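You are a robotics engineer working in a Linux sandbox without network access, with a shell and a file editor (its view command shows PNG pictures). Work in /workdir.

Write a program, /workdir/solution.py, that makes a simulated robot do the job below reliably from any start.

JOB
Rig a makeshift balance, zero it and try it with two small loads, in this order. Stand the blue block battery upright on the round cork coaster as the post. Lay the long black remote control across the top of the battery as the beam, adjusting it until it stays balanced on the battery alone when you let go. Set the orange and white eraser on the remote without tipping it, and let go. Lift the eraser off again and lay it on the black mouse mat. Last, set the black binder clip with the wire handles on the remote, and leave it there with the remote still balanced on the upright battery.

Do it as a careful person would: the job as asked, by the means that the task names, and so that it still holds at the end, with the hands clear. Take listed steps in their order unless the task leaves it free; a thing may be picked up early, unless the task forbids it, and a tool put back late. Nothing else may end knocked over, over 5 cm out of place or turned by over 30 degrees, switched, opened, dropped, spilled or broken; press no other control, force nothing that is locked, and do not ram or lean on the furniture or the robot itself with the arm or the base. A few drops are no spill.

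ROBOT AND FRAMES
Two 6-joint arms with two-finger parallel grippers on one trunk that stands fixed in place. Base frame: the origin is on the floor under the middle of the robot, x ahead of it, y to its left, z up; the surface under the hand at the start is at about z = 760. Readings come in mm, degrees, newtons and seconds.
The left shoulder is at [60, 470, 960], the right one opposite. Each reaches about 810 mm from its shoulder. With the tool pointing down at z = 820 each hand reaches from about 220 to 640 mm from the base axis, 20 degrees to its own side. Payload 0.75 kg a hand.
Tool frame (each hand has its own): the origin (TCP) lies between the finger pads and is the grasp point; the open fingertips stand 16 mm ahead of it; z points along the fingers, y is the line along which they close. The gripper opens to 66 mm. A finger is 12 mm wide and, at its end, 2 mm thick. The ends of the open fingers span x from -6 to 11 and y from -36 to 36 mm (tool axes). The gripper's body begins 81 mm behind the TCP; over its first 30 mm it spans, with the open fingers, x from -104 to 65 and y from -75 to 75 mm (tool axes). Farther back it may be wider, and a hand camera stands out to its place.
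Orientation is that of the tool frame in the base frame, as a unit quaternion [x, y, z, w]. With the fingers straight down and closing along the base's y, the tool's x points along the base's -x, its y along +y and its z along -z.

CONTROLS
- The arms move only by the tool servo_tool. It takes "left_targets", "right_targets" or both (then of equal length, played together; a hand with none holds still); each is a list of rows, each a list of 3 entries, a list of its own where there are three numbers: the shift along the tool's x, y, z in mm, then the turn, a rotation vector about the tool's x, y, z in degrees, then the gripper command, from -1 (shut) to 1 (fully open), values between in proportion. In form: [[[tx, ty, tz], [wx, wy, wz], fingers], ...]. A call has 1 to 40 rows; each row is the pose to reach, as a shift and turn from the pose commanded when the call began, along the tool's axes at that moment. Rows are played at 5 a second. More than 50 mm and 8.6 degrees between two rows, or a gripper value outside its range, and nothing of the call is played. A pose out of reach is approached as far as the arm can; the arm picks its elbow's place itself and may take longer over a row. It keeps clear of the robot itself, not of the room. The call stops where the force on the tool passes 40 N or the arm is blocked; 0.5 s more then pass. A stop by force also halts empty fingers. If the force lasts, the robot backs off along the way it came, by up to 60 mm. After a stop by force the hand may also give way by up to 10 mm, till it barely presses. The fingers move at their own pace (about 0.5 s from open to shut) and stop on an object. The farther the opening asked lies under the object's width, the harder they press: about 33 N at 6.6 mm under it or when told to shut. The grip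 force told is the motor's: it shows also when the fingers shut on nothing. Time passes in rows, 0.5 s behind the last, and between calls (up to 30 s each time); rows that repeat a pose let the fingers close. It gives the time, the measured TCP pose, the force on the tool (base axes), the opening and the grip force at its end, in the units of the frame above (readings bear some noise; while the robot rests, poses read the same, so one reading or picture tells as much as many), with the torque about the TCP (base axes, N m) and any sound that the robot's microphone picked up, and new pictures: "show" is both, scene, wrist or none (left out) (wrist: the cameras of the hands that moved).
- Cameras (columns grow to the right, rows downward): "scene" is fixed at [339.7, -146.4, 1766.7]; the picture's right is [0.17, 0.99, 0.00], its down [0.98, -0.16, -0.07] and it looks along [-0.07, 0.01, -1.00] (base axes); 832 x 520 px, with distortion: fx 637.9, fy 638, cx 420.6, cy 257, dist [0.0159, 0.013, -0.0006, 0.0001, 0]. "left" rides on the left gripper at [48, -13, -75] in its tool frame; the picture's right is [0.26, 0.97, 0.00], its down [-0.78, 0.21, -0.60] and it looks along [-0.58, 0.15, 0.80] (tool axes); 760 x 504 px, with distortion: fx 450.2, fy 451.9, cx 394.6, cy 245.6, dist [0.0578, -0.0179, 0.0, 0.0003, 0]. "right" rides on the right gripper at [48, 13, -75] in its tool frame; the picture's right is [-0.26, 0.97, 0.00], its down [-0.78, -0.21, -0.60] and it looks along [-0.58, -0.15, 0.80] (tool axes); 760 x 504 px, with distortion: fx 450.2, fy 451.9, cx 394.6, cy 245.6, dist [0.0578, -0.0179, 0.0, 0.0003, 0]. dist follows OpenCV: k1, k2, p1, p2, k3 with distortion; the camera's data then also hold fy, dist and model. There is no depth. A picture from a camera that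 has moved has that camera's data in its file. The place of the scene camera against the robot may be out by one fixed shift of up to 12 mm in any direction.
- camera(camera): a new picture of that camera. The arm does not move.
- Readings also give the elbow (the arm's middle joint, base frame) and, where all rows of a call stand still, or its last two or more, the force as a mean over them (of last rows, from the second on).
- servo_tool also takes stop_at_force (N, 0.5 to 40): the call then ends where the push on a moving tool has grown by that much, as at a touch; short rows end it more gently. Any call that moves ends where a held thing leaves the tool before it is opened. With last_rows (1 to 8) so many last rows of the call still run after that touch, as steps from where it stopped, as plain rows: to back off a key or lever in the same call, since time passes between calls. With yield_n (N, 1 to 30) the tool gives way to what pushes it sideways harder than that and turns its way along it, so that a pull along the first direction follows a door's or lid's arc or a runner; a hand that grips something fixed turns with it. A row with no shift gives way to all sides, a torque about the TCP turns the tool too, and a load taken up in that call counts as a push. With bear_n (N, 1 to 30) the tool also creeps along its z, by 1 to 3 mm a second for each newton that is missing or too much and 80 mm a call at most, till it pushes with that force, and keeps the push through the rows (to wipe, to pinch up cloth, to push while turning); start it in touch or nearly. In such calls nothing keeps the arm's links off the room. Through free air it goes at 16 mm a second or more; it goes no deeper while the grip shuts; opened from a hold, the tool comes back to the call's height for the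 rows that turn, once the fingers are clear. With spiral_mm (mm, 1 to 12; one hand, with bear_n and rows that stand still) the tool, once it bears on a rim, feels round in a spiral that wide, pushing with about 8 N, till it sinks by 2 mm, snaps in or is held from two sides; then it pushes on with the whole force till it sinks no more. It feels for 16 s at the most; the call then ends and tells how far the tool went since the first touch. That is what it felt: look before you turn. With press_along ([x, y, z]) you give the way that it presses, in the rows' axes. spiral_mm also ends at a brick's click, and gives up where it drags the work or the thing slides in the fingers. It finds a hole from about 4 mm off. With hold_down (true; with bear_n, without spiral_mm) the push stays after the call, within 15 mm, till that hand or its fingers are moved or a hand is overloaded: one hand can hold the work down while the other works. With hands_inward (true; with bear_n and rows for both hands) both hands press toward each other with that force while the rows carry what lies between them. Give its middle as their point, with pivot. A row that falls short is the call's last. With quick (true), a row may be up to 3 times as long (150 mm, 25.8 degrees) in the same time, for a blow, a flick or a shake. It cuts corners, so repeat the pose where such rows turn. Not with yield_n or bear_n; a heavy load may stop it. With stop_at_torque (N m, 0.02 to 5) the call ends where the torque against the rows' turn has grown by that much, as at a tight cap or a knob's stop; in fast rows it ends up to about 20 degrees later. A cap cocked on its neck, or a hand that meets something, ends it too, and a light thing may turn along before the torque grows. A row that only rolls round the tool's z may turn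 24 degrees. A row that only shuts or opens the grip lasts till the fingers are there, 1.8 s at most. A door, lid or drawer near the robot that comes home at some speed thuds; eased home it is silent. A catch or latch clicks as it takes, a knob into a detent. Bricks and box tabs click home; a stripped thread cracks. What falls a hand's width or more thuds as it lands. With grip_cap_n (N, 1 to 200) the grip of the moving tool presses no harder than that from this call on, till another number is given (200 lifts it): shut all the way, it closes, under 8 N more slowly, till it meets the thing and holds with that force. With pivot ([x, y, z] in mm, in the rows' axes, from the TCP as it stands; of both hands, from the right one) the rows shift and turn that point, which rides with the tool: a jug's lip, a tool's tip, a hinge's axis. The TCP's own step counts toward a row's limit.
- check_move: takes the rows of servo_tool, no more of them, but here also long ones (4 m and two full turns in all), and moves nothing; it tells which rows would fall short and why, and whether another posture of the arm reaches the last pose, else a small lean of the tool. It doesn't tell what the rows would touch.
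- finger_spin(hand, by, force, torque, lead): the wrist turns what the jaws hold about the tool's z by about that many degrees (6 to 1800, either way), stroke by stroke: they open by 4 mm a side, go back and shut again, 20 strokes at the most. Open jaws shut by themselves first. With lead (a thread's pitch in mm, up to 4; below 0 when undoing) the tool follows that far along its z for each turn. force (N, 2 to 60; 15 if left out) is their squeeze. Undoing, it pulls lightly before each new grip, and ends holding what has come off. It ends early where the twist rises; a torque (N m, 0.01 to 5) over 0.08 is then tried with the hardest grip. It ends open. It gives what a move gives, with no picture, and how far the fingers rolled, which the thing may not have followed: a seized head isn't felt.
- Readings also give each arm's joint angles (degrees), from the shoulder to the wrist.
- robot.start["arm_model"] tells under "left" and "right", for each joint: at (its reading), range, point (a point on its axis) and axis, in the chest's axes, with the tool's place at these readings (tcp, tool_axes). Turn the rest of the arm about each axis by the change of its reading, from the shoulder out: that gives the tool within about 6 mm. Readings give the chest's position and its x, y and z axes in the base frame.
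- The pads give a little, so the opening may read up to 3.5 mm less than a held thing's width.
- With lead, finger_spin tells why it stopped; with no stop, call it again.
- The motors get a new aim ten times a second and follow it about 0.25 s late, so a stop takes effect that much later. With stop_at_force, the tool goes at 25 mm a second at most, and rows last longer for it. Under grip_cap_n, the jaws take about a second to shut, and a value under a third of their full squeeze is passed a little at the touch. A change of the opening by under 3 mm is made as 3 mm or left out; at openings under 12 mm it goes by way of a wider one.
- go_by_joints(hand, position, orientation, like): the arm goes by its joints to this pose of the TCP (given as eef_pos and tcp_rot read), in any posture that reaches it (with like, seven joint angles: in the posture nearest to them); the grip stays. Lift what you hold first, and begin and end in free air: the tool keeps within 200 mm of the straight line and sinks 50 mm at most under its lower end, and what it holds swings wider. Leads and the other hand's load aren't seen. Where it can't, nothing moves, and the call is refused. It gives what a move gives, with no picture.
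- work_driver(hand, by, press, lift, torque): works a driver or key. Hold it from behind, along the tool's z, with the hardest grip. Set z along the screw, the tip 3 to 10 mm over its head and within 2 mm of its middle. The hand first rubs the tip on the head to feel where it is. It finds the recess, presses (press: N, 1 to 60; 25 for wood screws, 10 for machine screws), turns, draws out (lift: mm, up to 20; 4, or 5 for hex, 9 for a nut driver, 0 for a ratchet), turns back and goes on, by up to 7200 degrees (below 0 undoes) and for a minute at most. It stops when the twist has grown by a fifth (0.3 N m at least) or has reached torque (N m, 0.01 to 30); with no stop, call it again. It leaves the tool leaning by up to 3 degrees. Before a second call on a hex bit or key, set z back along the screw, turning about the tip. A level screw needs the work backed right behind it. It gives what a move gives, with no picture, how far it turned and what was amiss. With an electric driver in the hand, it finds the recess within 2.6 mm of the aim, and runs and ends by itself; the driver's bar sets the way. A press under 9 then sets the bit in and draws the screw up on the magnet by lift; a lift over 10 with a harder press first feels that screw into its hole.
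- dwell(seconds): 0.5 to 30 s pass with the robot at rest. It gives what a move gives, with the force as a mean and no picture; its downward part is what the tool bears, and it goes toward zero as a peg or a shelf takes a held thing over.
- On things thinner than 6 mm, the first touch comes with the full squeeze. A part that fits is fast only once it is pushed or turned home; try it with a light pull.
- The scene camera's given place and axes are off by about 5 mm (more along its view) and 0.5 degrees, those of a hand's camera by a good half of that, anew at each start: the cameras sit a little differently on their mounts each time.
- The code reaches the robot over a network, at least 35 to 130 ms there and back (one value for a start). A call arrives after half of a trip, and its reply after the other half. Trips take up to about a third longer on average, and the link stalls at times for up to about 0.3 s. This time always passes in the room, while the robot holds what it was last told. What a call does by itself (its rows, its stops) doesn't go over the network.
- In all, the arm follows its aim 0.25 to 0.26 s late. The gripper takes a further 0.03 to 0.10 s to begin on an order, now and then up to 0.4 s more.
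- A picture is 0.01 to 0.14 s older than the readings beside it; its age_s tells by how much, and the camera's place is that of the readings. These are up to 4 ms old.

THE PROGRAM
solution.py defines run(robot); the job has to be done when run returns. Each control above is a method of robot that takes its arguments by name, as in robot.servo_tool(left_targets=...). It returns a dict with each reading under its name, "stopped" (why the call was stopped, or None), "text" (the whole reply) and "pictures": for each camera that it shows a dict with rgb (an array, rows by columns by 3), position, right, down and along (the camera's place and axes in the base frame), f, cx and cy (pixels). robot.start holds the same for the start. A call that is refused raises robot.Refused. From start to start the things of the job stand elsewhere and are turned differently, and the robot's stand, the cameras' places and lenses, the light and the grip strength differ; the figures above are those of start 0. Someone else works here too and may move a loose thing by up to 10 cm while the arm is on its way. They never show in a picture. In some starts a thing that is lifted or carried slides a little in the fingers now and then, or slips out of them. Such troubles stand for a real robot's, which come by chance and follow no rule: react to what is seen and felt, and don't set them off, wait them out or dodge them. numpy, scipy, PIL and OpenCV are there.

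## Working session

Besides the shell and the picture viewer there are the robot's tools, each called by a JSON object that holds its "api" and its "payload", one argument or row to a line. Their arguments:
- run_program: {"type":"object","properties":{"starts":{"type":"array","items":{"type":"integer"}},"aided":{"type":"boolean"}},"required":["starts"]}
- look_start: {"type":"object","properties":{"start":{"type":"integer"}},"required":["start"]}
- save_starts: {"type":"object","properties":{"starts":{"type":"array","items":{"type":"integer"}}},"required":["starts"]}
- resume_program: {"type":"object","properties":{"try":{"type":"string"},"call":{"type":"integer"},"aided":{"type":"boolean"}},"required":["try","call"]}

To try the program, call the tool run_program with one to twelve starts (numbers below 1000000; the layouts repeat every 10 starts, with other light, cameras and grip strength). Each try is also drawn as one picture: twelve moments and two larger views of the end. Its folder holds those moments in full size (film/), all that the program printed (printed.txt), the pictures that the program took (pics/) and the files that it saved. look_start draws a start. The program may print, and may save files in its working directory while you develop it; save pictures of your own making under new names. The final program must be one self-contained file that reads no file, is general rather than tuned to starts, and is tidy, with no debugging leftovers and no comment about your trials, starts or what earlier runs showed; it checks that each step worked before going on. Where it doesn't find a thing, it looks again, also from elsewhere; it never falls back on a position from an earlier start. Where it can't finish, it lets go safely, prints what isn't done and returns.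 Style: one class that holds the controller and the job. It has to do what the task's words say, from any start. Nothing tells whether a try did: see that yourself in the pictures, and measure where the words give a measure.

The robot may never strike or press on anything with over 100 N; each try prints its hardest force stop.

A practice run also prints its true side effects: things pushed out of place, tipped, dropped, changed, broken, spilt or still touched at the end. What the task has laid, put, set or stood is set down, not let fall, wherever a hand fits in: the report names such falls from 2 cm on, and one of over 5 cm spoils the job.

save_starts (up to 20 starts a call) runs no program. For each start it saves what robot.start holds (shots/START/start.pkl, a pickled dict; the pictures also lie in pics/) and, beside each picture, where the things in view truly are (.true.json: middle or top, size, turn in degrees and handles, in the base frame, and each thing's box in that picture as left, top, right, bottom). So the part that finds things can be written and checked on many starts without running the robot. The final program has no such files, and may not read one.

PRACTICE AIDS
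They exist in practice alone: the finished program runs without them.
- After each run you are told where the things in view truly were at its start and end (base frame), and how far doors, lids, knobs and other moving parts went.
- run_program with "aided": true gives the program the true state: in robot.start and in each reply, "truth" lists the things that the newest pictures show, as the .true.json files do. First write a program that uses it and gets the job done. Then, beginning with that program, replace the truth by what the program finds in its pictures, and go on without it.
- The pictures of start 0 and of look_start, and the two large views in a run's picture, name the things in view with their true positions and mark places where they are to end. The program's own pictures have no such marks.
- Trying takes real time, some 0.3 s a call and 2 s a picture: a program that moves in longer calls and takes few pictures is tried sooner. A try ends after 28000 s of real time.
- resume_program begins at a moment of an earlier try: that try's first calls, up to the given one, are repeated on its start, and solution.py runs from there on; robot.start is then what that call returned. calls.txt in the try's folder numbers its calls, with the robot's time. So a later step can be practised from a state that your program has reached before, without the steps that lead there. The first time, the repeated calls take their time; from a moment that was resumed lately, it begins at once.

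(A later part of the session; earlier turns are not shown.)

{"api": "run_program", "payload": {
  "starts": [160,161,162,163,164,165,166,167,168,169,172,173],
  "aided": true
}}

```text
start 160: the simulator could not run this start; take another

start 161: the program ran to its end; ended at 643 s after 297 calls; force stops 1, the hardest at 40 N; side effects: none; picture: runs/029_start161/film.png
truly, at the start (base frame, mm): block battery middle [410.0, -130.0, 787.0], turned -90.0 degrees; coaster middle [430.0, -10.0, 766.0], turned -90.0 degrees; remote control middle [274.0, 205.0, 769.0], turned 5.0 degrees; eraser middle [330.0, 0.0, 769.0], turned -90.0 degrees; mouse mat middle [421.0, -93.0, 761.0], turned -91.0 degrees; binder clip middle [330.0, -110.0, 771.0], turned 0.0 degrees; computer glass door middle [549.0, -281.0, 996.0], turned to 0.0 degrees (shut 0.0, open 48.0); back thumb button middle [489.0, -157.0, 784.0], slid to -0.0 (shut 0.0, open 1.0); forward thumb button middle [488.0, -141.0, 784.0], slid to -0.0 (shut 0.0, open 1.0); left mouse button middle [502.0, -119.0, 789.0], slid to -0.0 (shut 0.0, open 1.0); scroll wheel middle [517.0, -118.0, 786.0], turned to -0.0 degrees (shut 0.0, open 360.0); computer mouse middle [520.0, -150.0, 783.0], turned 0.0 degrees; right mouse button middle [532.0, -117.0, 789.0], slid to -0.0 (shut 0.0, open 1.0); monitor power button middle [615.0, -34.0, 945.0], slid to -0.0 (shut 0.0, open 2.0); number pad enter key middle [370.0, 97.0, 786.0], slid to -0.0 (shut 0.0, open 4.0); number pad dot key middle [360.0, 116.0, 785.0], slid to -0.0 (shut 0.0, open 4.0)
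truly, at the end (base frame, mm): block battery middle [432.0, -9.0, 793.0], turned -49.0 degrees; coaster middle [430.0, -10.0, 766.0], turned -90.0 degrees; remote control middle [431.0, -7.0, 826.0], turned 42.0 degrees; eraser middle [421.0, -138.0, 769.0], turned 179.0 degrees; mouse mat middle [422.0, -93.0, 761.0], turned -91.0 degrees; binder clip middle [441.0, 2.0, 841.0], turned -48.0 degrees; second alt key middle [358.0, 314.0, 785.0], slid to -0.0 (shut 0.0, open 4.0); fn key middle [358.0, 290.0, 785.0], slid to -0.0 (shut 0.0, open 4.0); menu key middle [359.0, 266.0, 785.0], slid to -0.0 (shut 0.0, open 4.0); dot key middle [377.0, 312.0, 786.0], slid to -0.0 (shut 0.0, open 4.0); slash key middle [377.0, 292.0, 786.0], slid to -0.0 (shut 0.0, open 4.0); comma key middle [377.0, 331.0, 786.0], slid to -0.0 (shut 0.0, open 4.0); second ctrl key middle [359.0, 242.0, 785.0], slid to -0.0 (shut 0.0, open 4.0); m key middle [377.0, 350.0, 786.0], slid to -0.0 (shut 0.0, open 4.0); second shift key middle [378.0, 257.0, 786.0], slid to -0.0 (shut 0.0, open 4.0); space key middle [358.0, 385.0, 785.0], slid to -0.0 (shut 0.0, open 4.0)
truly, parts that move: computer glass door turns from 0 (shut) to 48 (open) degrees: 0 at the start, 0 to 0 on the way, 0 at the end; back thumb button slides from 0 (shut) to 1 (open) mm: -0 at the start, -0 to -0 on the way, -0 at the end; forward thumb button slides from 0 (shut) to 1 (open) mm: -0 at the start, -0 to -0 on the way, -0 at the end; left mouse button slides from 0 (shut) to 1 (open) mm: -0 at the start, -0 to -0 on the way, -0 at the end; scroll wheel turns from 0 (shut) to 360 (open) degrees: -0 at the start, -0 to -0 on the way, -0 at the end; right mouse button slides from 0 (shut) to 1 (open) mm: -0 at the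 start, -0 to -0 on the way, -0 at the end; monitor power button slides from 0 (shut) to 2 (open) mm: -0 at the start, -0 to -0 on the way, -0 at the end; number pad enter key slides from 0 (shut) to 4 (open) mm: -0 at the start, -0 to -0 on the way, -0 at the end
key 374.1
Setback: stopped in row 11 (right hand): the force on the tool passed its limit at 40 N (the readings are from after the stop); the commanded pose is now the measured one
The job is done.
calls 298 pictures 61 real 780 s events 1

start 162: the program ran to its end; ended at 651 s after 291 calls; force stops 0; side effects: none; picture: runs/029_start162/film.png
truly, at the start (base frame, mm): block battery middle [460.0, -180.0, 787.0], turned -90.0 degrees; coaster middle [480.0, -60.0, 766.0], turned -90.0 degrees; remote control middle [323.0, 170.0, 769.0], turned -175.0 degrees; eraser middle [380.0, -50.0, 769.0], turned -90.0 degrees; mouse mat middle [471.0, -143.0, 761.0], turned -91.0 degrees; binder clip middle [380.0, -160.0, 771.0], turned 0.0 degrees; number pad dot key middle [410.0, 66.0, 785.0], slid to -0.0 (shut 0.0, open 4.0); number pad zero key middle [410.0, 95.0, 785.0], slid to -0.0 (shut 0.0, open 4.0); number pad enter key middle [420.0, 47.0, 786.0], slid to -0.0 (shut 0.0, open 4.0); number pad three key middle [429.0, 66.0, 786.0], slid to -0.0 (shut 0.0, open 4.0); number pad two key middle [429.0, 85.0, 786.0], slid to -0.0 (shut 0.0, open 4.0); right key middle [409.0, 128.0, 785.0], slid to -0.0 (shut 0.0, open 4.0); number pad one key middle [429.0, 104.0, 786.0], slid to -0.0 (shut 0.0, open 4.0); number pad six key middle [448.0, 66.0, 787.0], slid to -0.0 (shut 0.0, open 4.0); number pad five key middle [448.0, 85.0, 787.0], slid to -0.0 (shut 0.0,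 open 4.0); down key middle [409.0, 147.0, 785.0], slid to -0.0 (shut 0.0, open 4.0)
truly, at the end (base frame, mm): block battery middle [481.0, -60.0, 793.0], turned -49.0 degrees; coaster middle [480.0, -60.0, 766.0], turned -90.0 degrees; remote control middle [480.0, -60.0, 826.0], turned -139.0 degrees; eraser middle [472.0, -188.0, 769.0], turned 179.0 degrees; mouse mat middle [472.0, -143.0, 761.0], turned -91.0 degrees; binder clip middle [489.0, -51.0, 841.0], turned -49.0 degrees; space key middle [408.0, 335.0, 785.0], slid to -0.0 (shut 0.0, open 4.0); second alt key middle [408.0, 264.0, 785.0], slid to -0.0 (shut 0.0, open 4.0); fn key middle [408.0, 240.0, 785.0], slid to -0.0 (shut 0.0, open 4.0); m key middle [427.0, 300.0, 786.0], slid to -0.0 (shut 0.0, open 4.0); n key middle [427.0, 319.0, 786.0], slid to -0.0 (shut 0.0, open 4.0); comma key middle [427.0, 281.0, 786.0], slid to -0.0 (shut 0.0, open 4.0); b key middle [427.0, 338.0, 786.0], slid to -0.0 (shut 0.0, open 4.0); dot key middle [427.0, 261.0, 786.0], slid to -0.0 (shut 0.0, open 4.0); v key middle [426.0, 357.0, 786.0], slid to -0.0 (shut 0.0, open 4.0); menu key middle [409.0, 216.0, 785.0], slid to -0.0 (shut 0.0, open 4.0)
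truly, parts that move: number pad dot key slides from 0 (shut) to 4 (open) mm: -0 at the start, -0 to -0 on the way, -0 at the end; number pad zero key slides from 0 (shut) to 4 (open) mm: -0 at the start, -0 to -0 on the way, -0 at the end; number pad enter key slides from 0 (shut) to 4 (open) mm: -0 at the start, -0 to -0 on the way, -0 at the end; number pad three key slides from 0 (shut) to 4 (open) mm: -0 at the start, -0 to -0 on the way, -0 at the end; number pad two key slides from 0 (shut) to 4 (open) mm: -0 at the start, -0 to -0 on the way, -0 at the end; right key slides from 0 (shut) to 4 (open) mm: -0 at the start, -0 to -0 on the way, -0 at the end; number pad one key slides from 0 (shut) to 4 (open) mm: -0 at the start, -0 to -0 on the way, -0 at the end; number pad six key slides from 0 (shut) to 4 (open) mm: -0 at the start, -0 to -0 on the way, -0 at the end
key 348.3
The job is done.
calls 292 pictures 61 real 778 s events 0

start 163: the program ran to its end; ended at 599 s after 284 calls; force stops 0; side effects: none; picture: runs/029_start163/film.png
truly, at the start (base frame, mm): block battery middle [410.0, -180.0, 787.0], turned -90.0 degrees; coaster middle [430.0, -60.0, 766.0], turned -90.0 degrees; remote control middle [283.0, 124.0, 769.0], turned 13.0 degrees; eraser middle [330.0, -50.0, 769.0], turned -90.0 degrees; mouse mat middle [421.0, -143.0, 761.0], turned -91.0 degrees; binder clip middle [330.0, -160.0, 771.0], turned 0.0 degrees; number pad enter key middle [370.0, 47.0, 786.0], slid to -0.0 (shut 0.0, open 4.0); number pad dot key middle [360.0, 66.0, 785.0], slid to -0.0 (shut 0.0, open 4.0); number pad three key middle [379.0, 66.0, 786.0], slid to -0.0 (shut 0.0, open 4.0); number pad two key middle [379.0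, 85.0, 786.0], slid to -0.0 (shut 0.0, open 4.0); number pad six key middle [398.0, 66.0, 787.0], slid to -0.0 (shut 0.0, open 4.0); number pad zero key middle [360.0, 95.0, 785.0], slid to -0.0 (shut 0.0, open 4.0); number pad plus key middle [408.0, 47.0, 788.0], slid to -0.0 (shut 0.0, open 4.0); number pad five key middle [398.0, 85.0, 787.0], slid to -0.0 (shut 0.0, open 4.0); number pad one key middle [379.0, 104.0, 786.0], slid to -0.0 (shut 0.0, open 4.0); number pad nine key middle [417.0, 67.0, 788.0], slid to -0.0 (shut 0.0, open 4.0)
truly, at the end (base frame, mm): block battery middle [429.0, -61.0, 793.0], turned -53.0 degrees; coaster middle [430.0, -60.0, 766.0], turned -90.0 degrees; remote control middle [428.0, -60.0, 826.0], turned 37.0 degrees; eraser middle [421.0, -187.0, 769.0], turned 180.0 degrees; mouse mat middle [422.0, -142.0, 761.0], turned -91.0 degrees; binder clip middle [439.0, -52.0, 841.0], turned -53.0 degrees; space key middle [358.0, 335.0, 785.0], slid to -0.0 (shut 0.0, open 4.0); second alt key middle [358.0, 264.0, 785.0], slid to -0.0 (shut 0.0, open 4.0); n key middle [377.0, 319.0, 786.0], slid to -0.0 (shut 0.0, open 4.0); m key middle [377.0, 300.0, 786.0], slid to -0.0 (shut 0.0, open 4.0); b key middle [377.0, 338.0, 786.0], slid to -0.0 (shut 0.0, open 4.0); comma key middle [377.0, 281.0, 786.0], slid to -0.0 (shut 0.0, open 4.0); fn key middle [358.0, 240.0, 785.0], slid to -0.0 (shut 0.0, open 4.0); v key middle [376.0, 357.0, 786.0], slid to -0.0 (shut 0.0, open 4.0); dot key middle [377.0, 262.0, 786.0], slid to -0.0 (shut 0.0, open 4.0); j key middle [396.0, 309.0, 787.0], slid to -0.0 (shut 0.0, open 4.0)
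truly, parts that move: number pad enter key slides from 0 (shut) to 4 (open) mm: -0 at the start, -0 to -0 on the way, -0 at the end; number pad dot key slides from 0 (shut) to 4 (open) mm: -0 at the start, -0 to -0 on the way, -0 at the end; number pad three key slides from 0 (shut) to 4 (open) mm: -0 at the start, -0 to -0 on the way, -0 at the end; number pad two key slides from 0 (shut) to 4 (open) mm: -0 at the start, -0 to -0 on the way, -0 at the end; number pad six key slides from 0 (shut) to 4 (open) mm: -0 at the start, -0 to -0 on the way, -0 at the end; number pad zero key slides from 0 (shut) to 4 (open) mm: -0 at the start, -0 to -0 on the way, -0 at the end; number pad plus key slides from 0 (shut) to 4 (open) mm: -0 at the start, -0 to -0 on the way, -0 at the end; number pad five key slides from 0 (shut) to 4 (open) mm: -0 at the start, -0 to -0 on the way, -0 at the end
key 259.3
The job is done.
calls 285 pictures 61 real 739 s events 3

start 164: the program ran to its end; ended at 694 s after 322 calls; force stops 0; side effects: none; picture: runs/029_start164/film.png
truly, at the start (base frame, mm): block battery middle [410.0, -130.0, 787.0], turned -90.0 degrees; coaster middle [430.0, -10.0, 766.0], turned -90.0 degrees; remote control middle [279.0, 190.0, 769.0], turned -172.0 degrees; eraser middle [330.0, 0.0, 769.0], turned -90.0 degrees; mouse mat middle [422.0, -93.0, 761.0], turned -91.0 degrees; binder clip middle [330.0, -110.0, 771.0], turned 0.0 degrees; number pad dot key middle [360.0, 116.0, 785.0], slid to -0.0 (shut 0.0, open 4.0); number pad enter key middle [370.0, 97.0, 786.0], slid to -0.0 (shut 0.0, open 4.0); number pad zero key middle [360.0, 145.0, 785.0], slid to -0.0 (shut 0.0, open 4.0); number pad three key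 middle [379.0, 116.0, 786.0], slid to -0.0 (shut 0.0, open 4.0); number pad two key middle [379.0, 135.0, 786.0], slid to -0.0 (shut 0.0, open 4.0); number pad one key middle [379.0, 154.0, 786.0], slid to -0.0 (shut 0.0, open 4.0); right key middle [359.0, 178.0, 785.0], slid to -0.0 (shut 0.0, open 4.0); number pad six key middle [398.0, 117.0, 787.0], slid to -0.0 (shut 0.0, open 4.0); number pad five key middle [398.0, 136.0, 787.0], slid to -0.0 (shut 0.0, open 4.0); number pad plus key middle [408.0, 98.0, 788.0], slid to -0.0 (shut 0.0, open 4.0)
truly, at the end (base frame, mm): block battery middle [431.0, -10.0, 793.0], turned -54.0 degrees; coaster middle [431.0, -10.0, 766.0], turned -90.0 degrees; remote control middle [431.0, -10.0, 826.0], turned -144.0 degrees; eraser middle [422.0, -139.0, 769.0], turned -180.0 degrees; mouse mat middle [422.0, -92.0, 761.0], turned -91.0 degrees; binder clip middle [421.0, -18.0, 841.0], turned 125.0 degrees; second alt key middle [358.0, 314.0, 785.0], slid to -0.0 (shut 0.0, open 4.0); fn key middle [358.0, 290.0, 785.0], slid to -0.0 (shut 0.0, open 4.0); menu key middle [359.0, 266.0, 785.0], slid to -0.0 (shut 0.0, open 4.0); dot key middle [377.0, 312.0, 786.0], slid to -0.0 (shut 0.0, open 4.0); slash key middle [377.0, 293.0, 786.0], slid to -0.0 (shut 0.0, open 4.0); comma key middle [377.0, 331.0, 786.0], slid to -0.0 (shut 0.0, open 4.0); second ctrl key middle [359.0, 242.0, 785.0], slid to -0.0 (shut 0.0, open 4.0); m key middle [377.0, 350.0, 786.0], slid to -0.0 (shut 0.0, open 4.0); space key middle [357.0, 385.0, 785.0], slid to -0.0 (shut 0.0, open 4.0); second shift key middle [378.0, 257.0, 786.0], slid to -0.0 (shut 0.0, open 4.0)
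truly, parts that move: number pad dot key slides from 0 (shut) to 4 (open) mm: -0 at the start, -0 to -0 on the way, -0 at the end; number pad enter key slides from 0 (shut) to 4 (open) mm: -0 at the start, -0 to -0 on the way, -0 at the end; number pad zero key slides from 0 (shut) to 4 (open) mm: -0 at the start, -0 to -0 on the way, -0 at the end; number pad three key slides from 0 (shut) to 4 (open) mm: -0 at the start, -0 to -0 on the way, -0 at the end; number pad two key slides from 0 (shut) to 4 (open) mm: -0 at the start, -0 to -0 on the way, -0 at the end; number pad one key slides from 0 (shut) to 4 (open) mm: -0 at the start, -0 to -0 on the way, -0 at the end; right key slides from 0 (shut) to 4 (open) mm: -0 at the start, -0 to -0 on the way, -0 at the end; number pad six key slides from 0 (shut) to 4 (open) mm: -0 at the start, -0 to -0 on the way, -0 at the end
key 264.2
Setback: the binder clip is not where it was
The job is done.
calls 323 pictures 66 real 829 s events 2

start 165: the program ran to its end; ended at 591 s after 273 calls; force stops 0; side effects: none; picture: runs/029_start165/film.png
truly, at the start (base frame, mm): block battery middle [460.0, -130.0, 787.0], turned -90.0 degrees; coaster middle [480.0, -10.0, 766.0], turned -90.0 degrees; remote control middle [336.0, 164.0, 769.0], turned -179.0 degrees; eraser middle [380.0, 0.0, 769.0], turned -90.0 degrees; mouse mat middle [471.0, -93.0, 761.0], turned -91.0 degrees; binder clip middle [380.0, -110.0, 771.0], turned 0.0 degrees; computer glass door middle [599.0, -281.0, 996.0], turned to 0.0 degrees (shut 0.0, open 48.0); number pad enter key middle [420.0, 97.0, 786.0], slid to -0.0 (shut 0.0, open 4.0); number pad dot key middle [410.0, 116.0, 785.0], slid to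 -0.0 (shut 0.0, open 4.0); number pad three key middle [429.0, 116.0, 786.0], slid to -0.0 (shut 0.0, open 4.0); number pad zero key middle [410.0, 145.0, 785.0], slid to -0.0 (shut 0.0, open 4.0); number pad two key middle [429.0, 135.0, 786.0], slid to -0.0 (shut 0.0, open 4.0); number pad six key middle [448.0, 116.0, 787.0], slid to -0.0 (shut 0.0, open 4.0); number pad plus key middle [458.0, 97.0, 788.0], slid to -0.0 (shut 0.0, open 4.0); number pad one key middle [429.0, 154.0, 786.0], slid to -0.0 (shut 0.0, open 4.0); number pad five key middle [448.0, 135.0, 787.0], slid to -0.0 (shut 0.0, open 4.0)
truly, at the end (base frame, mm): block battery middle [480.0, -10.0, 793.0], turned -48.0 degrees; coaster middle [480.0, -10.0, 766.0], turned -90.0 degrees; remote control middle [479.0, -8.0, 826.0], turned -138.0 degrees; eraser middle [473.0, -138.0, 769.0], turned 179.0 degrees; mouse mat middle [472.0, -93.0, 761.0], turned -91.0 degrees; binder clip middle [488.0, 1.0, 841.0], turned -48.0 degrees; second alt key middle [408.0, 314.0, 785.0], slid to -0.0 (shut 0.0, open 4.0); fn key middle [408.0, 290.0, 785.0], slid to -0.0 (shut 0.0, open 4.0); menu key middle [409.0, 266.0, 785.0], slid to -0.0 (shut 0.0, open 4.0); second ctrl key middle [409.0, 242.0, 785.0], slid to -0.0 (shut 0.0, open 4.0); dot key middle [427.0, 311.0, 786.0], slid to -0.0 (shut 0.0, open 4.0); slash key middle [427.0, 292.0, 786.0], slid to -0.0 (shut 0.0, open 4.0); comma key middle [427.0, 331.0, 786.0], slid to -0.0 (shut 0.0, open 4.0); space key middle [408.0, 385.0, 785.0], slid to -0.0 (shut 0.0, open 4.0); m key middle [427.0, 350.0, 786.0], slid to -0.0 (shut 0.0, open 4.0); second shift key middle [428.0, 257.0, 786.0], slid to -0.0 (shut 0.0, open 4.0)
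truly, parts that move: computer glass door turns from 0 (shut) to 48 (open) degrees: 0 at the start, 0 to 0 on the way, 0 at the end; number pad enter key slides from 0 (shut) to 4 (open) mm: -0 at the start, -0 to -0 on the way, -0 at the end; number pad dot key slides from 0 (shut) to 4 (open) mm: -0 at the start, -0 to -0 on the way, -0 at the end; number pad three key slides from 0 (shut) to 4 (open) mm: -0 at the start, -0 to -0 on the way, -0 at the end; number pad zero key slides from 0 (shut) to 4 (open) mm: -0 at the start, -0 to -0 on the way, -0 at the end; number pad two key slides from 0 (shut) to 4 (open) mm: -0 at the start, -0 to -0 on the way, -0 at the end; number pad six key slides from 0 (shut) to 4 (open) mm: -0 at the start, -0 to -0 on the way, -0 at the end; number pad plus key slides from 0 (shut) to 4 (open) mm: -0 at the start, -0 to -0 on the way, -0 at the end
key 368.0
The job is done.
calls 274 pictures 61 real 692 s events 1

start 166: the program ran to its end; ended at 623 s after 288 calls; force stops 0; side effects: none; picture: runs/029_start166/film.png
truly, at the start (base frame, mm): block battery middle [410.0, -130.0, 787.0], turned -90.0 degrees; coaster middle [430.0, -10.0, 766.0], turned -90.0 degrees; remote control middle [285.0, 171.0, 769.0], turned 175.0 degrees; eraser middle [330.0, 0.0, 769.0], turned -90.0 degrees; mouse mat middle [421.0, -93.0, 761.0], turned -91.0 degrees; binder clip middle [330.0, -110.0, 771.0], turned 0.0 degrees; computer glass door middle [549.0, -281.0, 996.0], turned to 0.0 degrees (shut 0.0, open 48.0); number pad dot key middle [360.0, 116.0, 785.0], slid to -0.0 (shut 0.0, open 4.0); number pad enter key middle [370.0, 97.0, 786.0], slid to -0.0 (shut 0.0, open 4.0); number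 pad three key middle [379.0, 116.0, 786.0], slid to -0.0 (shut 0.0, open 4.0); number pad zero key middle [360.0, 145.0, 785.0], slid to -0.0 (shut 0.0, open 4.0); number pad two key middle [379.0, 135.0, 786.0], slid to -0.0 (shut 0.0, open 4.0); number pad six key middle [398.0, 116.0, 787.0], slid to -0.0 (shut 0.0, open 4.0); number pad plus key middle [408.0, 97.0, 788.0], slid to -0.0 (shut 0.0, open 4.0); number pad one key middle [379.0, 154.0, 786.0], slid to -0.0 (shut 0.0, open 4.0); number pad five key middle [398.0, 135.0, 787.0], slid to -0.0 (shut 0.0, open 4.0)
truly, at the end (base frame, mm): block battery middle [431.0, -9.0, 793.0], turned -49.0 degrees; coaster middle [430.0, -10.0, 766.0], turned -90.0 degrees; remote control middle [430.0, -8.0, 826.0], turned -139.0 degrees; eraser middle [420.0, -138.0, 769.0], turned -180.0 degrees; mouse mat middle [422.0, -93.0, 761.0], turned -91.0 degrees; binder clip middle [440.0, 1.0, 841.0], turned -49.0 degrees; second alt key middle [358.0, 314.0, 785.0], slid to -0.0 (shut 0.0, open 4.0); fn key middle [358.0, 290.0, 785.0], slid to -0.0 (shut 0.0, open 4.0); menu key middle [359.0, 266.0, 785.0], slid to -0.0 (shut 0.0, open 4.0); dot key middle [377.0, 312.0, 786.0], slid to -0.0 (shut 0.0, open 4.0); slash key middle [377.0, 292.0, 786.0], slid to -0.0 (shut 0.0, open 4.0); comma key middle [377.0, 331.0, 786.0], slid to -0.0 (shut 0.0, open 4.0); second ctrl key middle [359.0, 242.0, 785.0], slid to -0.0 (shut 0.0, open 4.0); m key middle [377.0, 350.0, 786.0], slid to -0.0 (shut 0.0, open 4.0); second shift key middle [378.0, 257.0, 786.0], slid to -0.0 (shut 0.0, open 4.0); space key middle [358.0, 385.0, 785.0], slid to -0.0 (shut 0.0, open 4.0)
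truly, parts that move: computer glass door turns from 0 (shut) to 48 (open) degrees: 0 at the start, 0 to 0 on the way, 0 at the end; number pad dot key slides from 0 (shut) to 4 (open) mm: -0 at the start, -0 to -0 on the way, -0 at the end; number pad enter key slides from 0 (shut) to 4 (open) mm: -0 at the start, -0 to -0 on the way, -0 at the end; number pad three key slides from 0 (shut) to 4 (open) mm: -0 at the start, -0 to -0 on the way, -0 at the end; number pad zero key slides from 0 (shut) to 4 (open) mm: -0 at the start, -0 to -0 on the way, -0 at the end; number pad two key slides from 0 (shut) to 4 (open) mm: -0 at the start, -0 to -0 on the way, -0 at the end; number pad six key slides from 0 (shut) to 4 (open) mm: -0 at the start, -0 to -0 on the way, -0 at the end; number pad plus key slides from 0 (shut) to 4 (open) mm: -0 at the start, -0 to -0 on the way, -0 at the end
key 289.8
The job is done.
calls 289 pictures 61 real 781 s events 0

start 167: the program ran to its end; ended at 727 s after 347 calls; force stops 0; side effects: binder clip tipped; picture: runs/029_start167/film.png
truly, at the start (base frame, mm): block battery middle [460.0, -130.0, 787.0], turned -90.0 degrees; coaster middle [480.0, -10.0, 766.0], turned -90.0 degrees; remote control middle [330.0, 177.0, 769.0], turned 5.0 degrees; eraser middle [380.0, 0.0, 769.0], turned -90.0 degrees; mouse mat middle [472.0, -93.0, 761.0], turned -91.0 degrees; binder clip middle [380.0, -110.0, 771.0], turned 0.0 degrees; number pad dot key middle [410.0, 116.0, 785.0], slid to -0.0 (shut 0.0, open 4.0); number pad zero key middle [410.0, 145.0, 785.0], slid to -0.0 (shut 0.0, open 4.0); number pad enter key middle [420.0, 97.0, 786.0], slid to -0.0 (shut 0.0, open 4.0); right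 key middle [409.0, 178.0, 785.0], slid to -0.0 (shut 0.0, open 4.0); number pad three key middle [429.0, 116.0, 786.0], slid to -0.0 (shut 0.0, open 4.0); number pad two key middle [429.0, 135.0, 786.0], slid to -0.0 (shut 0.0, open 4.0); number pad one key middle [429.0, 154.0, 786.0], slid to -0.0 (shut 0.0, open 4.0); down key middle [409.0, 197.0, 785.0], slid to -0.0 (shut 0.0, open 4.0); number pad six key middle [448.0, 117.0, 787.0], slid to -0.0 (shut 0.0, open 4.0); number pad five key middle [448.0, 136.0, 787.0], slid to -0.0 (shut 0.0, open 4.0)
truly, at the end (base frame, mm): block battery middle [482.0, -9.0, 793.0], turned -47.0 degrees; coaster middle [481.0, -9.0, 766.0], turned -90.0 degrees; remote control middle [482.0, -9.0, 826.0], turned 42.0 degrees; eraser middle [471.0, -136.0, 769.0], turned -180.0 degrees; mouse mat middle [472.0, -92.0, 761.0], turned -91.0 degrees; binder clip middle [474.0, -16.0, 835.0], turned -48.0 degrees; second alt key middle [408.0, 314.0, 785.0], slid to -0.0 (shut 0.0, open 4.0); fn key middle [408.0, 290.0, 785.0], slid to -0.0 (shut 0.0, open 4.0); menu key middle [409.0, 266.0, 785.0], slid to -0.0 (shut 0.0, open 4.0); second ctrl key middle [409.0, 242.0, 785.0], slid to -0.0 (shut 0.0, open 4.0); slash key middle [427.0, 293.0, 786.0], slid to -0.0 (shut 0.0, open 4.0); second shift key middle [428.0, 257.0, 786.0], slid to -0.0 (shut 0.0, open 4.0); left key middle [409.0, 216.0, 785.0], slid to -0.0 (shut 0.0, open 4.0); quote key middle [447.0, 283.0, 787.0], slid to -0.0 (shut 0.0, open 4.0); down key middle [409.0, 197.0, 785.0], slid to -0.0 (shut 0.0, open 4.0); enter key middle [447.0, 252.0, 787.0], slid to -0.0 (shut 0.0, open 4.0)
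truly, parts that move: number pad dot key slides from 0 (shut) to 4 (open) mm: -0 at the start, -0 to -0 on the way, -0 at the end; number pad zero key slides from 0 (shut) to 4 (open) mm: -0 at the start, -0 to -0 on the way, -0 at the end; number pad enter key slides from 0 (shut) to 4 (open) mm: -0 at the start, -0 to -0 on the way, -0 at the end; right key slides from 0 (shut) to 4 (open) mm: -0 at the start, -0 to -0 on the way, -0 at the end; number pad three key slides from 0 (shut) to 4 (open) mm: -0 at the start, -0 to -0 on the way, -0 at the end; number pad two key slides from 0 (shut) to 4 (open) mm: -0 at the start, -0 to -0 on the way, -0 at the end; number pad one key slides from 0 (shut) to 4 (open) mm: -0 at the start, -0 to -0 on the way, -0 at the end; down key slides from 0 (shut) to 4 (open) mm: -0 at the start, -0 to -0 on the way, -0 at the end
key 315.8
The job is done.
calls 348 pictures 73 real 924 s events 5

start 168: the program ran to its end; ended at 723 s after 307 calls; force stops 0; side effects: none; picture: runs/029_start168/film.png
truly, at the start (base frame, mm): block battery middle [460.0, -130.0, 787.0], turned -90.0 degrees; coaster middle [480.0, -10.0, 766.0], turned -90.0 degrees; remote control middle [329.0, 173.0, 769.0], turned -169.0 degrees; eraser middle [380.0, 0.0, 769.0], turned -90.0 degrees; mouse mat middle [471.0, -93.0, 761.0], turned -91.0 degrees; binder clip middle [380.0, -110.0, 771.0], turned 0.0 degrees; computer glass door middle [599.0, -281.0, 996.0], turned to 0.0 degrees (shut 0.0, open 48.0); back thumb button middle [539.0, -157.0, 784.0], slid to -0.0 (shut 0.0, open 1.0); forward thumb button middle [538.0, -141.0, 784.0], slid to -0.0 (shut 0.0, open 1.0); left mouse button middle [552.0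, -119.0, 789.0], slid to -0.0 (shut 0.0, open 1.0); scroll wheel middle [567.0, -118.0, 786.0], turned to -0.0 degrees (shut 0.0, open 360.0); computer mouse middle [570.0, -150.0, 783.0], turned 0.0 degrees; right mouse button middle [582.0, -117.0, 789.0], slid to -0.0 (shut 0.0, open 1.0); monitor power button middle [665.0, -34.0, 945.0], slid to -0.0 (shut 0.0, open 2.0); intake fan middle [465.0, -460.0, 865.0], turned to -0.0 degrees (shut 0.0, open 360.0); number pad dot key middle [410.0, 116.0, 785.0], slid to -0.0 (shut 0.0, open 4.0)
truly, at the end (base frame, mm): block battery middle [480.0, -10.0, 793.0], turned -49.0 degrees; coaster middle [480.0, -10.0, 766.0], turned -90.0 degrees; remote control middle [480.0, -8.0, 826.0], turned -139.0 degrees; eraser middle [471.0, -138.0, 769.0], turned 180.0 degrees; mouse mat middle [472.0, -92.0, 761.0], turned -91.0 degrees; binder clip middle [470.0, -17.0, 841.0], turned 131.0 degrees; fn key middle [408.0, 290.0, 785.0], slid to -0.0 (shut 0.0, open 4.0); menu key middle [409.0, 266.0, 785.0], slid to -0.0 (shut 0.0, open 4.0); second ctrl key middle [409.0, 242.0, 785.0], slid to -0.0 (shut 0.0, open 4.0); second shift key middle [428.0, 257.0, 786.0], slid to -0.0 (shut 0.0, open 4.0); left key middle [409.0, 216.0, 785.0], slid to -0.0 (shut 0.0, open 4.0); down key middle [409.0, 197.0, 785.0], slid to -0.0 (shut 0.0, open 4.0); enter key middle [447.0, 252.0, 787.0], slid to -0.0 (shut 0.0, open 4.0); right key middle [409.0, 178.0, 785.0], slid to -0.0 (shut 0.0, open 4.0); up key middle [428.0, 197.0, 786.0], slid to -0.0 (shut 0.0, open 4.0); backslash key middle [466.0, 245.0, 788.0], slid to -0.0 (shut 0.0, open 4.0)
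truly, parts that move: computer glass door turns from 0 (shut) to 48 (open) degrees: 0 at the start, 0 to 0 on the way, 0 at the end; back thumb button slides from 0 (shut) to 1 (open) mm: -0 at the start, -0 to -0 on the way, -0 at the end; forward thumb button slides from 0 (shut) to 1 (open) mm: -0 at the start, -0 to -0 on the way, -0 at the end; left mouse button slides from 0 (shut) to 1 (open) mm: -0 at the start, -0 to -0 on the way, -0 at the end; scroll wheel turns from 0 (shut) to 360 (open) degrees: -0 at the start, -0 to -0 on the way, -0 at the end; right mouse button slides from 0 (shut) to 1 (open) mm: -0 at the start, -0 to -0 on the way, -0 at the end; monitor power button slides from 0 (shut) to 2 (open) mm: -0 at the start, -0 to -0 on the way, -0 at the end; intake fan turns from 0 (shut) to 360 (open) degrees: -0 at the start, -0 to -0 on the way, -0 at the end
key 378.6
Setback: the binder clip is not where it was
The job is done.
calls 308 pictures 66 real 883 s events 1

start 169: the program ran to its end; ended at 726 s after 338 calls; force stops 0; side effects: none; picture: runs/029_start169/film.png
truly, at the start (base frame, mm): block battery middle [460.0, -180.0, 787.0], turned -90.0 degrees; coaster middle [480.0, -60.0, 766.0], turned -90.0 degrees; remote control middle [330.0, 121.0, 769.0], turned -10.0 degrees; eraser middle [380.0, -50.0, 769.0], turned -90.0 degrees; mouse mat middle [472.0, -143.0, 761.0], turned -91.0 degrees; binder clip middle [380.0, -160.0, 771.0], turned 0.0 degrees; computer glass door middle [599.0, -331.0, 996.0], turned to 0.0 degrees (shut 0.0, open 48.0); back thumb button middle [539.0, -207.0, 784.0], slid to -0.0 (shut 0.0, open 1.0); forward thumb button middle [538.0, -191.0, 784.0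], slid to -0.0 (shut 0.0, open 1.0); number pad dot key middle [410.0, 66.0, 785.0], slid to -0.0 (shut 0.0, open 4.0); left mouse button middle [552.0, -169.0, 789.0], slid to -0.0 (shut 0.0, open 1.0); number pad zero key middle [410.0, 95.0, 785.0], slid to -0.0 (shut 0.0, open 4.0); number pad enter key middle [420.0, 47.0, 786.0], slid to -0.0 (shut 0.0, open 4.0); number pad three key middle [429.0, 66.0, 786.0], slid to -0.0 (shut 0.0, open 4.0); right key middle [409.0, 128.0, 785.0], slid to -0.0 (shut 0.0, open 4.0); number pad two key middle [429.0, 85.0, 786.0], slid to -0.0 (shut 0.0, open 4.0)
truly, at the end (base frame, mm): block battery middle [481.0, -59.0, 793.0], turned -50.0 degrees; coaster middle [481.0, -59.0, 766.0], turned -90.0 degrees; remote control middle [478.0, -55.0, 826.0], turned 40.0 degrees; eraser middle [469.0, -189.0, 769.0], turned -180.0 degrees; mouse mat middle [472.0, -142.0, 761.0], turned -91.0 degrees; binder clip middle [488.0, -48.0, 841.0], turned -50.0 degrees; second alt key middle [408.0, 264.0, 785.0], slid to -0.0 (shut 0.0, open 4.0); fn key middle [408.0, 240.0, 785.0], slid to -0.0 (shut 0.0, open 4.0); dot key middle [427.0, 262.0, 786.0], slid to -0.0 (shut 0.0, open 4.0); menu key middle [409.0, 216.0, 785.0], slid to -0.0 (shut 0.0, open 4.0); slash key middle [427.0, 243.0, 786.0], slid to -0.0 (shut 0.0, open 4.0); second ctrl key middle [409.0, 192.0, 785.0], slid to -0.0 (shut 0.0, open 4.0); second shift key middle [428.0, 207.0, 786.0], slid to -0.0 (shut 0.0, open 4.0); quote key middle [447.0, 233.0, 787.0], slid to -0.0 (shut 0.0, open 4.0); left key middle [409.0, 166.0, 785.0], slid to -0.0 (shut 0.0, open 4.0); enter key middle [447.0, 202.0, 787.0], slid to -0.0 (shut 0.0, open 4.0)
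truly, parts that move: computer glass door turns from 0 (shut) to 48 (open) degrees: 0 at the start, 0 to 0 on the way, 0 at the end; back thumb button slides from 0 (shut) to 1 (open) mm: -0 at the start, -0 to -0 on the way, -0 at the end; forward thumb button slides from 0 (shut) to 1 (open) mm: -0 at the start, -0 to -0 on the way, -0 at the end; number pad dot key slides from 0 (shut) to 4 (open) mm: -0 at the start, -0 to -0 on the way, -0 at the end; left mouse button slides from 0 (shut) to 1 (open) mm: -0 at the start, -0 to -0 on the way, -0 at the end; number pad zero key slides from 0 (shut) to 4 (open) mm: -0 at the start, -0 to -0 on the way, -0 at the end; number pad enter key slides from 0 (shut) to 4 (open) mm: -0 at the start, -0 to -0 on the way, -0 at the end; number pad three key slides from 0 (shut) to 4 (open) mm: -0 at the start, -0 to -0 on the way, -0 at the end
key 384.9
Setback: the remote control is not where it was
The job is done.
calls 339 pictures 70 real 853 s events 1

start 172: the program ran to its end; ended at 648 s after 294 calls; force stops 0; side effects: none; picture: runs/029_start172/film.png
truly, at the start (base frame, mm): block battery middle [460.0, -180.0, 787.0], turned -90.0 degrees; coaster middle [480.0, -60.0, 766.0], turned -90.0 degrees; remote control middle [323.0, 170.0, 769.0], turned -175.0 degrees; eraser middle [380.0, -50.0, 769.0], turned -90.0 degrees; mouse mat middle [471.0, -143.0, 761.0], turned -91.0 degrees; binder clip middle [380.0, -160.0, 771.0], turned 0.0 degrees; number pad dot key middle [410.0, 66.0, 785.0], slid to -0.0 (shut 0.0, open 4.0); number pad enter key middle [420.0, 47.0, 786.0], slid to -0.0 (shut 0.0, open 4.0); number pad three key middle [429.0, 66.0, 786.0], slid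 to -0.0 (shut 0.0, open 4.0); number pad zero key middle [410.0, 95.0, 785.0], slid to -0.0 (shut 0.0, open 4.0); number pad two key middle [429.0, 85.0, 786.0], slid to -0.0 (shut 0.0, open 4.0); number pad six key middle [448.0, 66.0, 787.0], slid to -0.0 (shut 0.0, open 4.0); number pad one key middle [429.0, 104.0, 786.0], slid to -0.0 (shut 0.0, open 4.0); number pad plus key middle [458.0, 47.0, 788.0], slid to -0.0 (shut 0.0, open 4.0); number pad five key middle [448.0, 85.0, 787.0], slid to -0.0 (shut 0.0, open 4.0); right key middle [409.0, 128.0, 785.0], slid to -0.0 (shut 0.0, open 4.0)
truly, at the end (base frame, mm): block battery middle [481.0, -61.0, 793.0], turned -50.0 degrees; coaster middle [480.0, -60.0, 766.0], turned -90.0 degrees; remote control middle [478.0, -58.0, 826.0], turned -139.0 degrees; eraser middle [469.0, -189.0, 769.0], turned 179.0 degrees; mouse mat middle [471.0, -143.0, 761.0], turned -91.0 degrees; binder clip middle [489.0, -49.0, 841.0], turned -49.0 degrees; space key middle [408.0, 335.0, 785.0], slid to -0.0 (shut 0.0, open 4.0); second alt key middle [408.0, 264.0, 785.0], slid to -0.0 (shut 0.0, open 4.0); fn key middle [408.0, 240.0, 785.0], slid to -0.0 (shut 0.0, open 4.0); n key middle [427.0, 319.0, 786.0], slid to -0.0 (shut 0.0, open 4.0); m key middle [427.0, 300.0, 786.0], slid to -0.0 (shut 0.0, open 4.0); b key middle [427.0, 338.0, 786.0], slid to -0.0 (shut 0.0, open 4.0); comma key middle [427.0, 281.0, 786.0], slid to -0.0 (shut 0.0, open 4.0); v key middle [426.0, 357.0, 786.0], slid to -0.0 (shut 0.0, open 4.0); dot key middle [427.0, 261.0, 786.0], slid to -0.0 (shut 0.0, open 4.0); menu key middle [409.0, 216.0, 785.0], slid to -0.0 (shut 0.0, open 4.0)
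truly, parts that move: number pad dot key slides from 0 (shut) to 4 (open) mm: -0 at the start, -0 to -0 on the way, -0 at the end; number pad enter key slides from 0 (shut) to 4 (open) mm: -0 at the start, -0 to -0 on the way, -0 at the end; number pad three key slides from 0 (shut) to 4 (open) mm: -0 at the start, -0 to -0 on the way, -0 at the end; number pad zero key slides from 0 (shut) to 4 (open) mm: -0 at the start, -0 to -0 on the way, -0 at the end; number pad two key slides from 0 (shut) to 4 (open) mm: -0 at the start, -0 to -0 on the way, -0 at the end; number pad six key slides from 0 (shut) to 4 (open) mm: -0 at the start, -0 to -0 on the way, -0 at the end; number pad one key slides from 0 (shut) to 4 (open) mm: -0 at the start, -0 to -0 on the way, -0 at the end; number pad plus key slides from 0 (shut) to 4 (open) mm: -0 at the start, -0 to -0 on the way, -0 at the end
key 350.9
The job is done.
calls 295 pictures 61 real 712 s events 0

start 173: the program ran to its end; ended at 600 s after 275 calls; force stops 0; side effects: none; picture: runs/029_start173/film.png
truly, at the start (base frame, mm): block battery middle [410.0, -180.0, 787.0], turned -90.0 degrees; coaster middle [430.0, -60.0, 766.0], turned -90.0 degrees; remote control middle [283.0, 124.0, 769.0], turned 13.0 degrees; eraser middle [330.0, -50.0, 769.0], turned -90.0 degrees; mouse mat middle [421.0, -143.0, 761.0], turned -91.0 degrees; binder clip middle [330.0, -160.0, 771.0], turned 0.0 degrees; number pad zero key middle [360.0, 95.0, 785.0], slid to -0.0 (shut 0.0, open 4.0); number pad dot key middle [360.0, 66.0, 785.0], slid to -0.0 (shut 0.0, open 4.0); number pad two key middle [379.0, 85.0, 786.0], slid to -0.0 (shut 0.0, open 4.0); number pad three key middle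 [379.0, 66.0, 786.0], slid to -0.0 (shut 0.0, open 4.0); number pad one key middle [379.0, 104.0, 786.0], slid to -0.0 (shut 0.0, open 4.0); number pad enter key middle [370.0, 47.0, 786.0], slid to -0.0 (shut 0.0, open 4.0); computer glass door middle [549.0, -331.0, 996.0], turned to 0.0 degrees (shut 0.0, open 48.0); number pad five key middle [398.0, 85.0, 787.0], slid to -0.0 (shut 0.0, open 4.0); number pad six key middle [398.0, 66.0, 787.0], slid to -0.0 (shut 0.0, open 4.0); right key middle [359.0, 128.0, 785.0], slid to -0.0 (shut 0.0, open 4.0)
truly, at the end (base frame, mm): block battery middle [430.0, -59.0, 793.0], turned -57.0 degrees; coaster middle [430.0, -60.0, 766.0], turned -90.0 degrees; remote control middle [430.0, -58.0, 826.0], turned 33.0 degrees; eraser middle [421.0, -186.0, 769.0], turned -180.0 degrees; mouse mat middle [422.0, -142.0, 761.0], turned -91.0 degrees; binder clip middle [441.0, -51.0, 841.0], turned -57.0 degrees; space key middle [358.0, 335.0, 785.0], slid to -0.0 (shut 0.0, open 4.0); second alt key middle [358.0, 264.0, 785.0], slid to -0.0 (shut 0.0, open 4.0); m key middle [377.0, 300.0, 786.0], slid to -0.0 (shut 0.0, open 4.0); n key middle [377.0, 319.0, 786.0], slid to -0.0 (shut 0.0, open 4.0); comma key middle [377.0, 281.0, 786.0], slid to -0.0 (shut 0.0, open 4.0); b key middle [377.0, 338.0, 786.0], slid to -0.0 (shut 0.0, open 4.0); fn key middle [358.0, 240.0, 785.0], slid to -0.0 (shut 0.0, open 4.0); dot key middle [377.0, 262.0, 786.0], slid to -0.0 (shut 0.0, open 4.0); v key middle [376.0, 357.0, 786.0], slid to -0.0 (shut 0.0, open 4.0); j key middle [396.0, 309.0, 787.0], slid to -0.0 (shut 0.0, open 4.0)
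truly, parts that move: number pad zero key slides from 0 (shut) to 4 (open) mm: -0 at the start, -0 to -0 on the way, -0 at the end; number pad dot key slides from 0 (shut) to 4 (open) mm: -0 at the start, -0 to -0 on the way, -0 at the end; number pad two key slides from 0 (shut) to 4 (open) mm: -0 at the start, -0 to -0 on the way, -0 at the end; number pad three key slides from 0 (shut) to 4 (open) mm: -0 at the start, -0 to -0 on the way, -0 at the end; number pad one key slides from 0 (shut) to 4 (open) mm: -0 at the start, -0 to -0 on the way, -0 at the end; number pad enter key slides from 0 (shut) to 4 (open) mm: -0 at the start, -0 to -0 on the way, -0 at the end; computer glass door turns from 0 (shut) to 48 (open) degrees: 0 at the start, 0 to 0 on the way, 0 at the end; number pad five key slides from 0 (shut) to 4 (open) mm: -0 at the start, -0 to -0 on the way, -0 at the end
key 346.9
The job is done.
calls 276 pictures 61 real 703 s events 1
```

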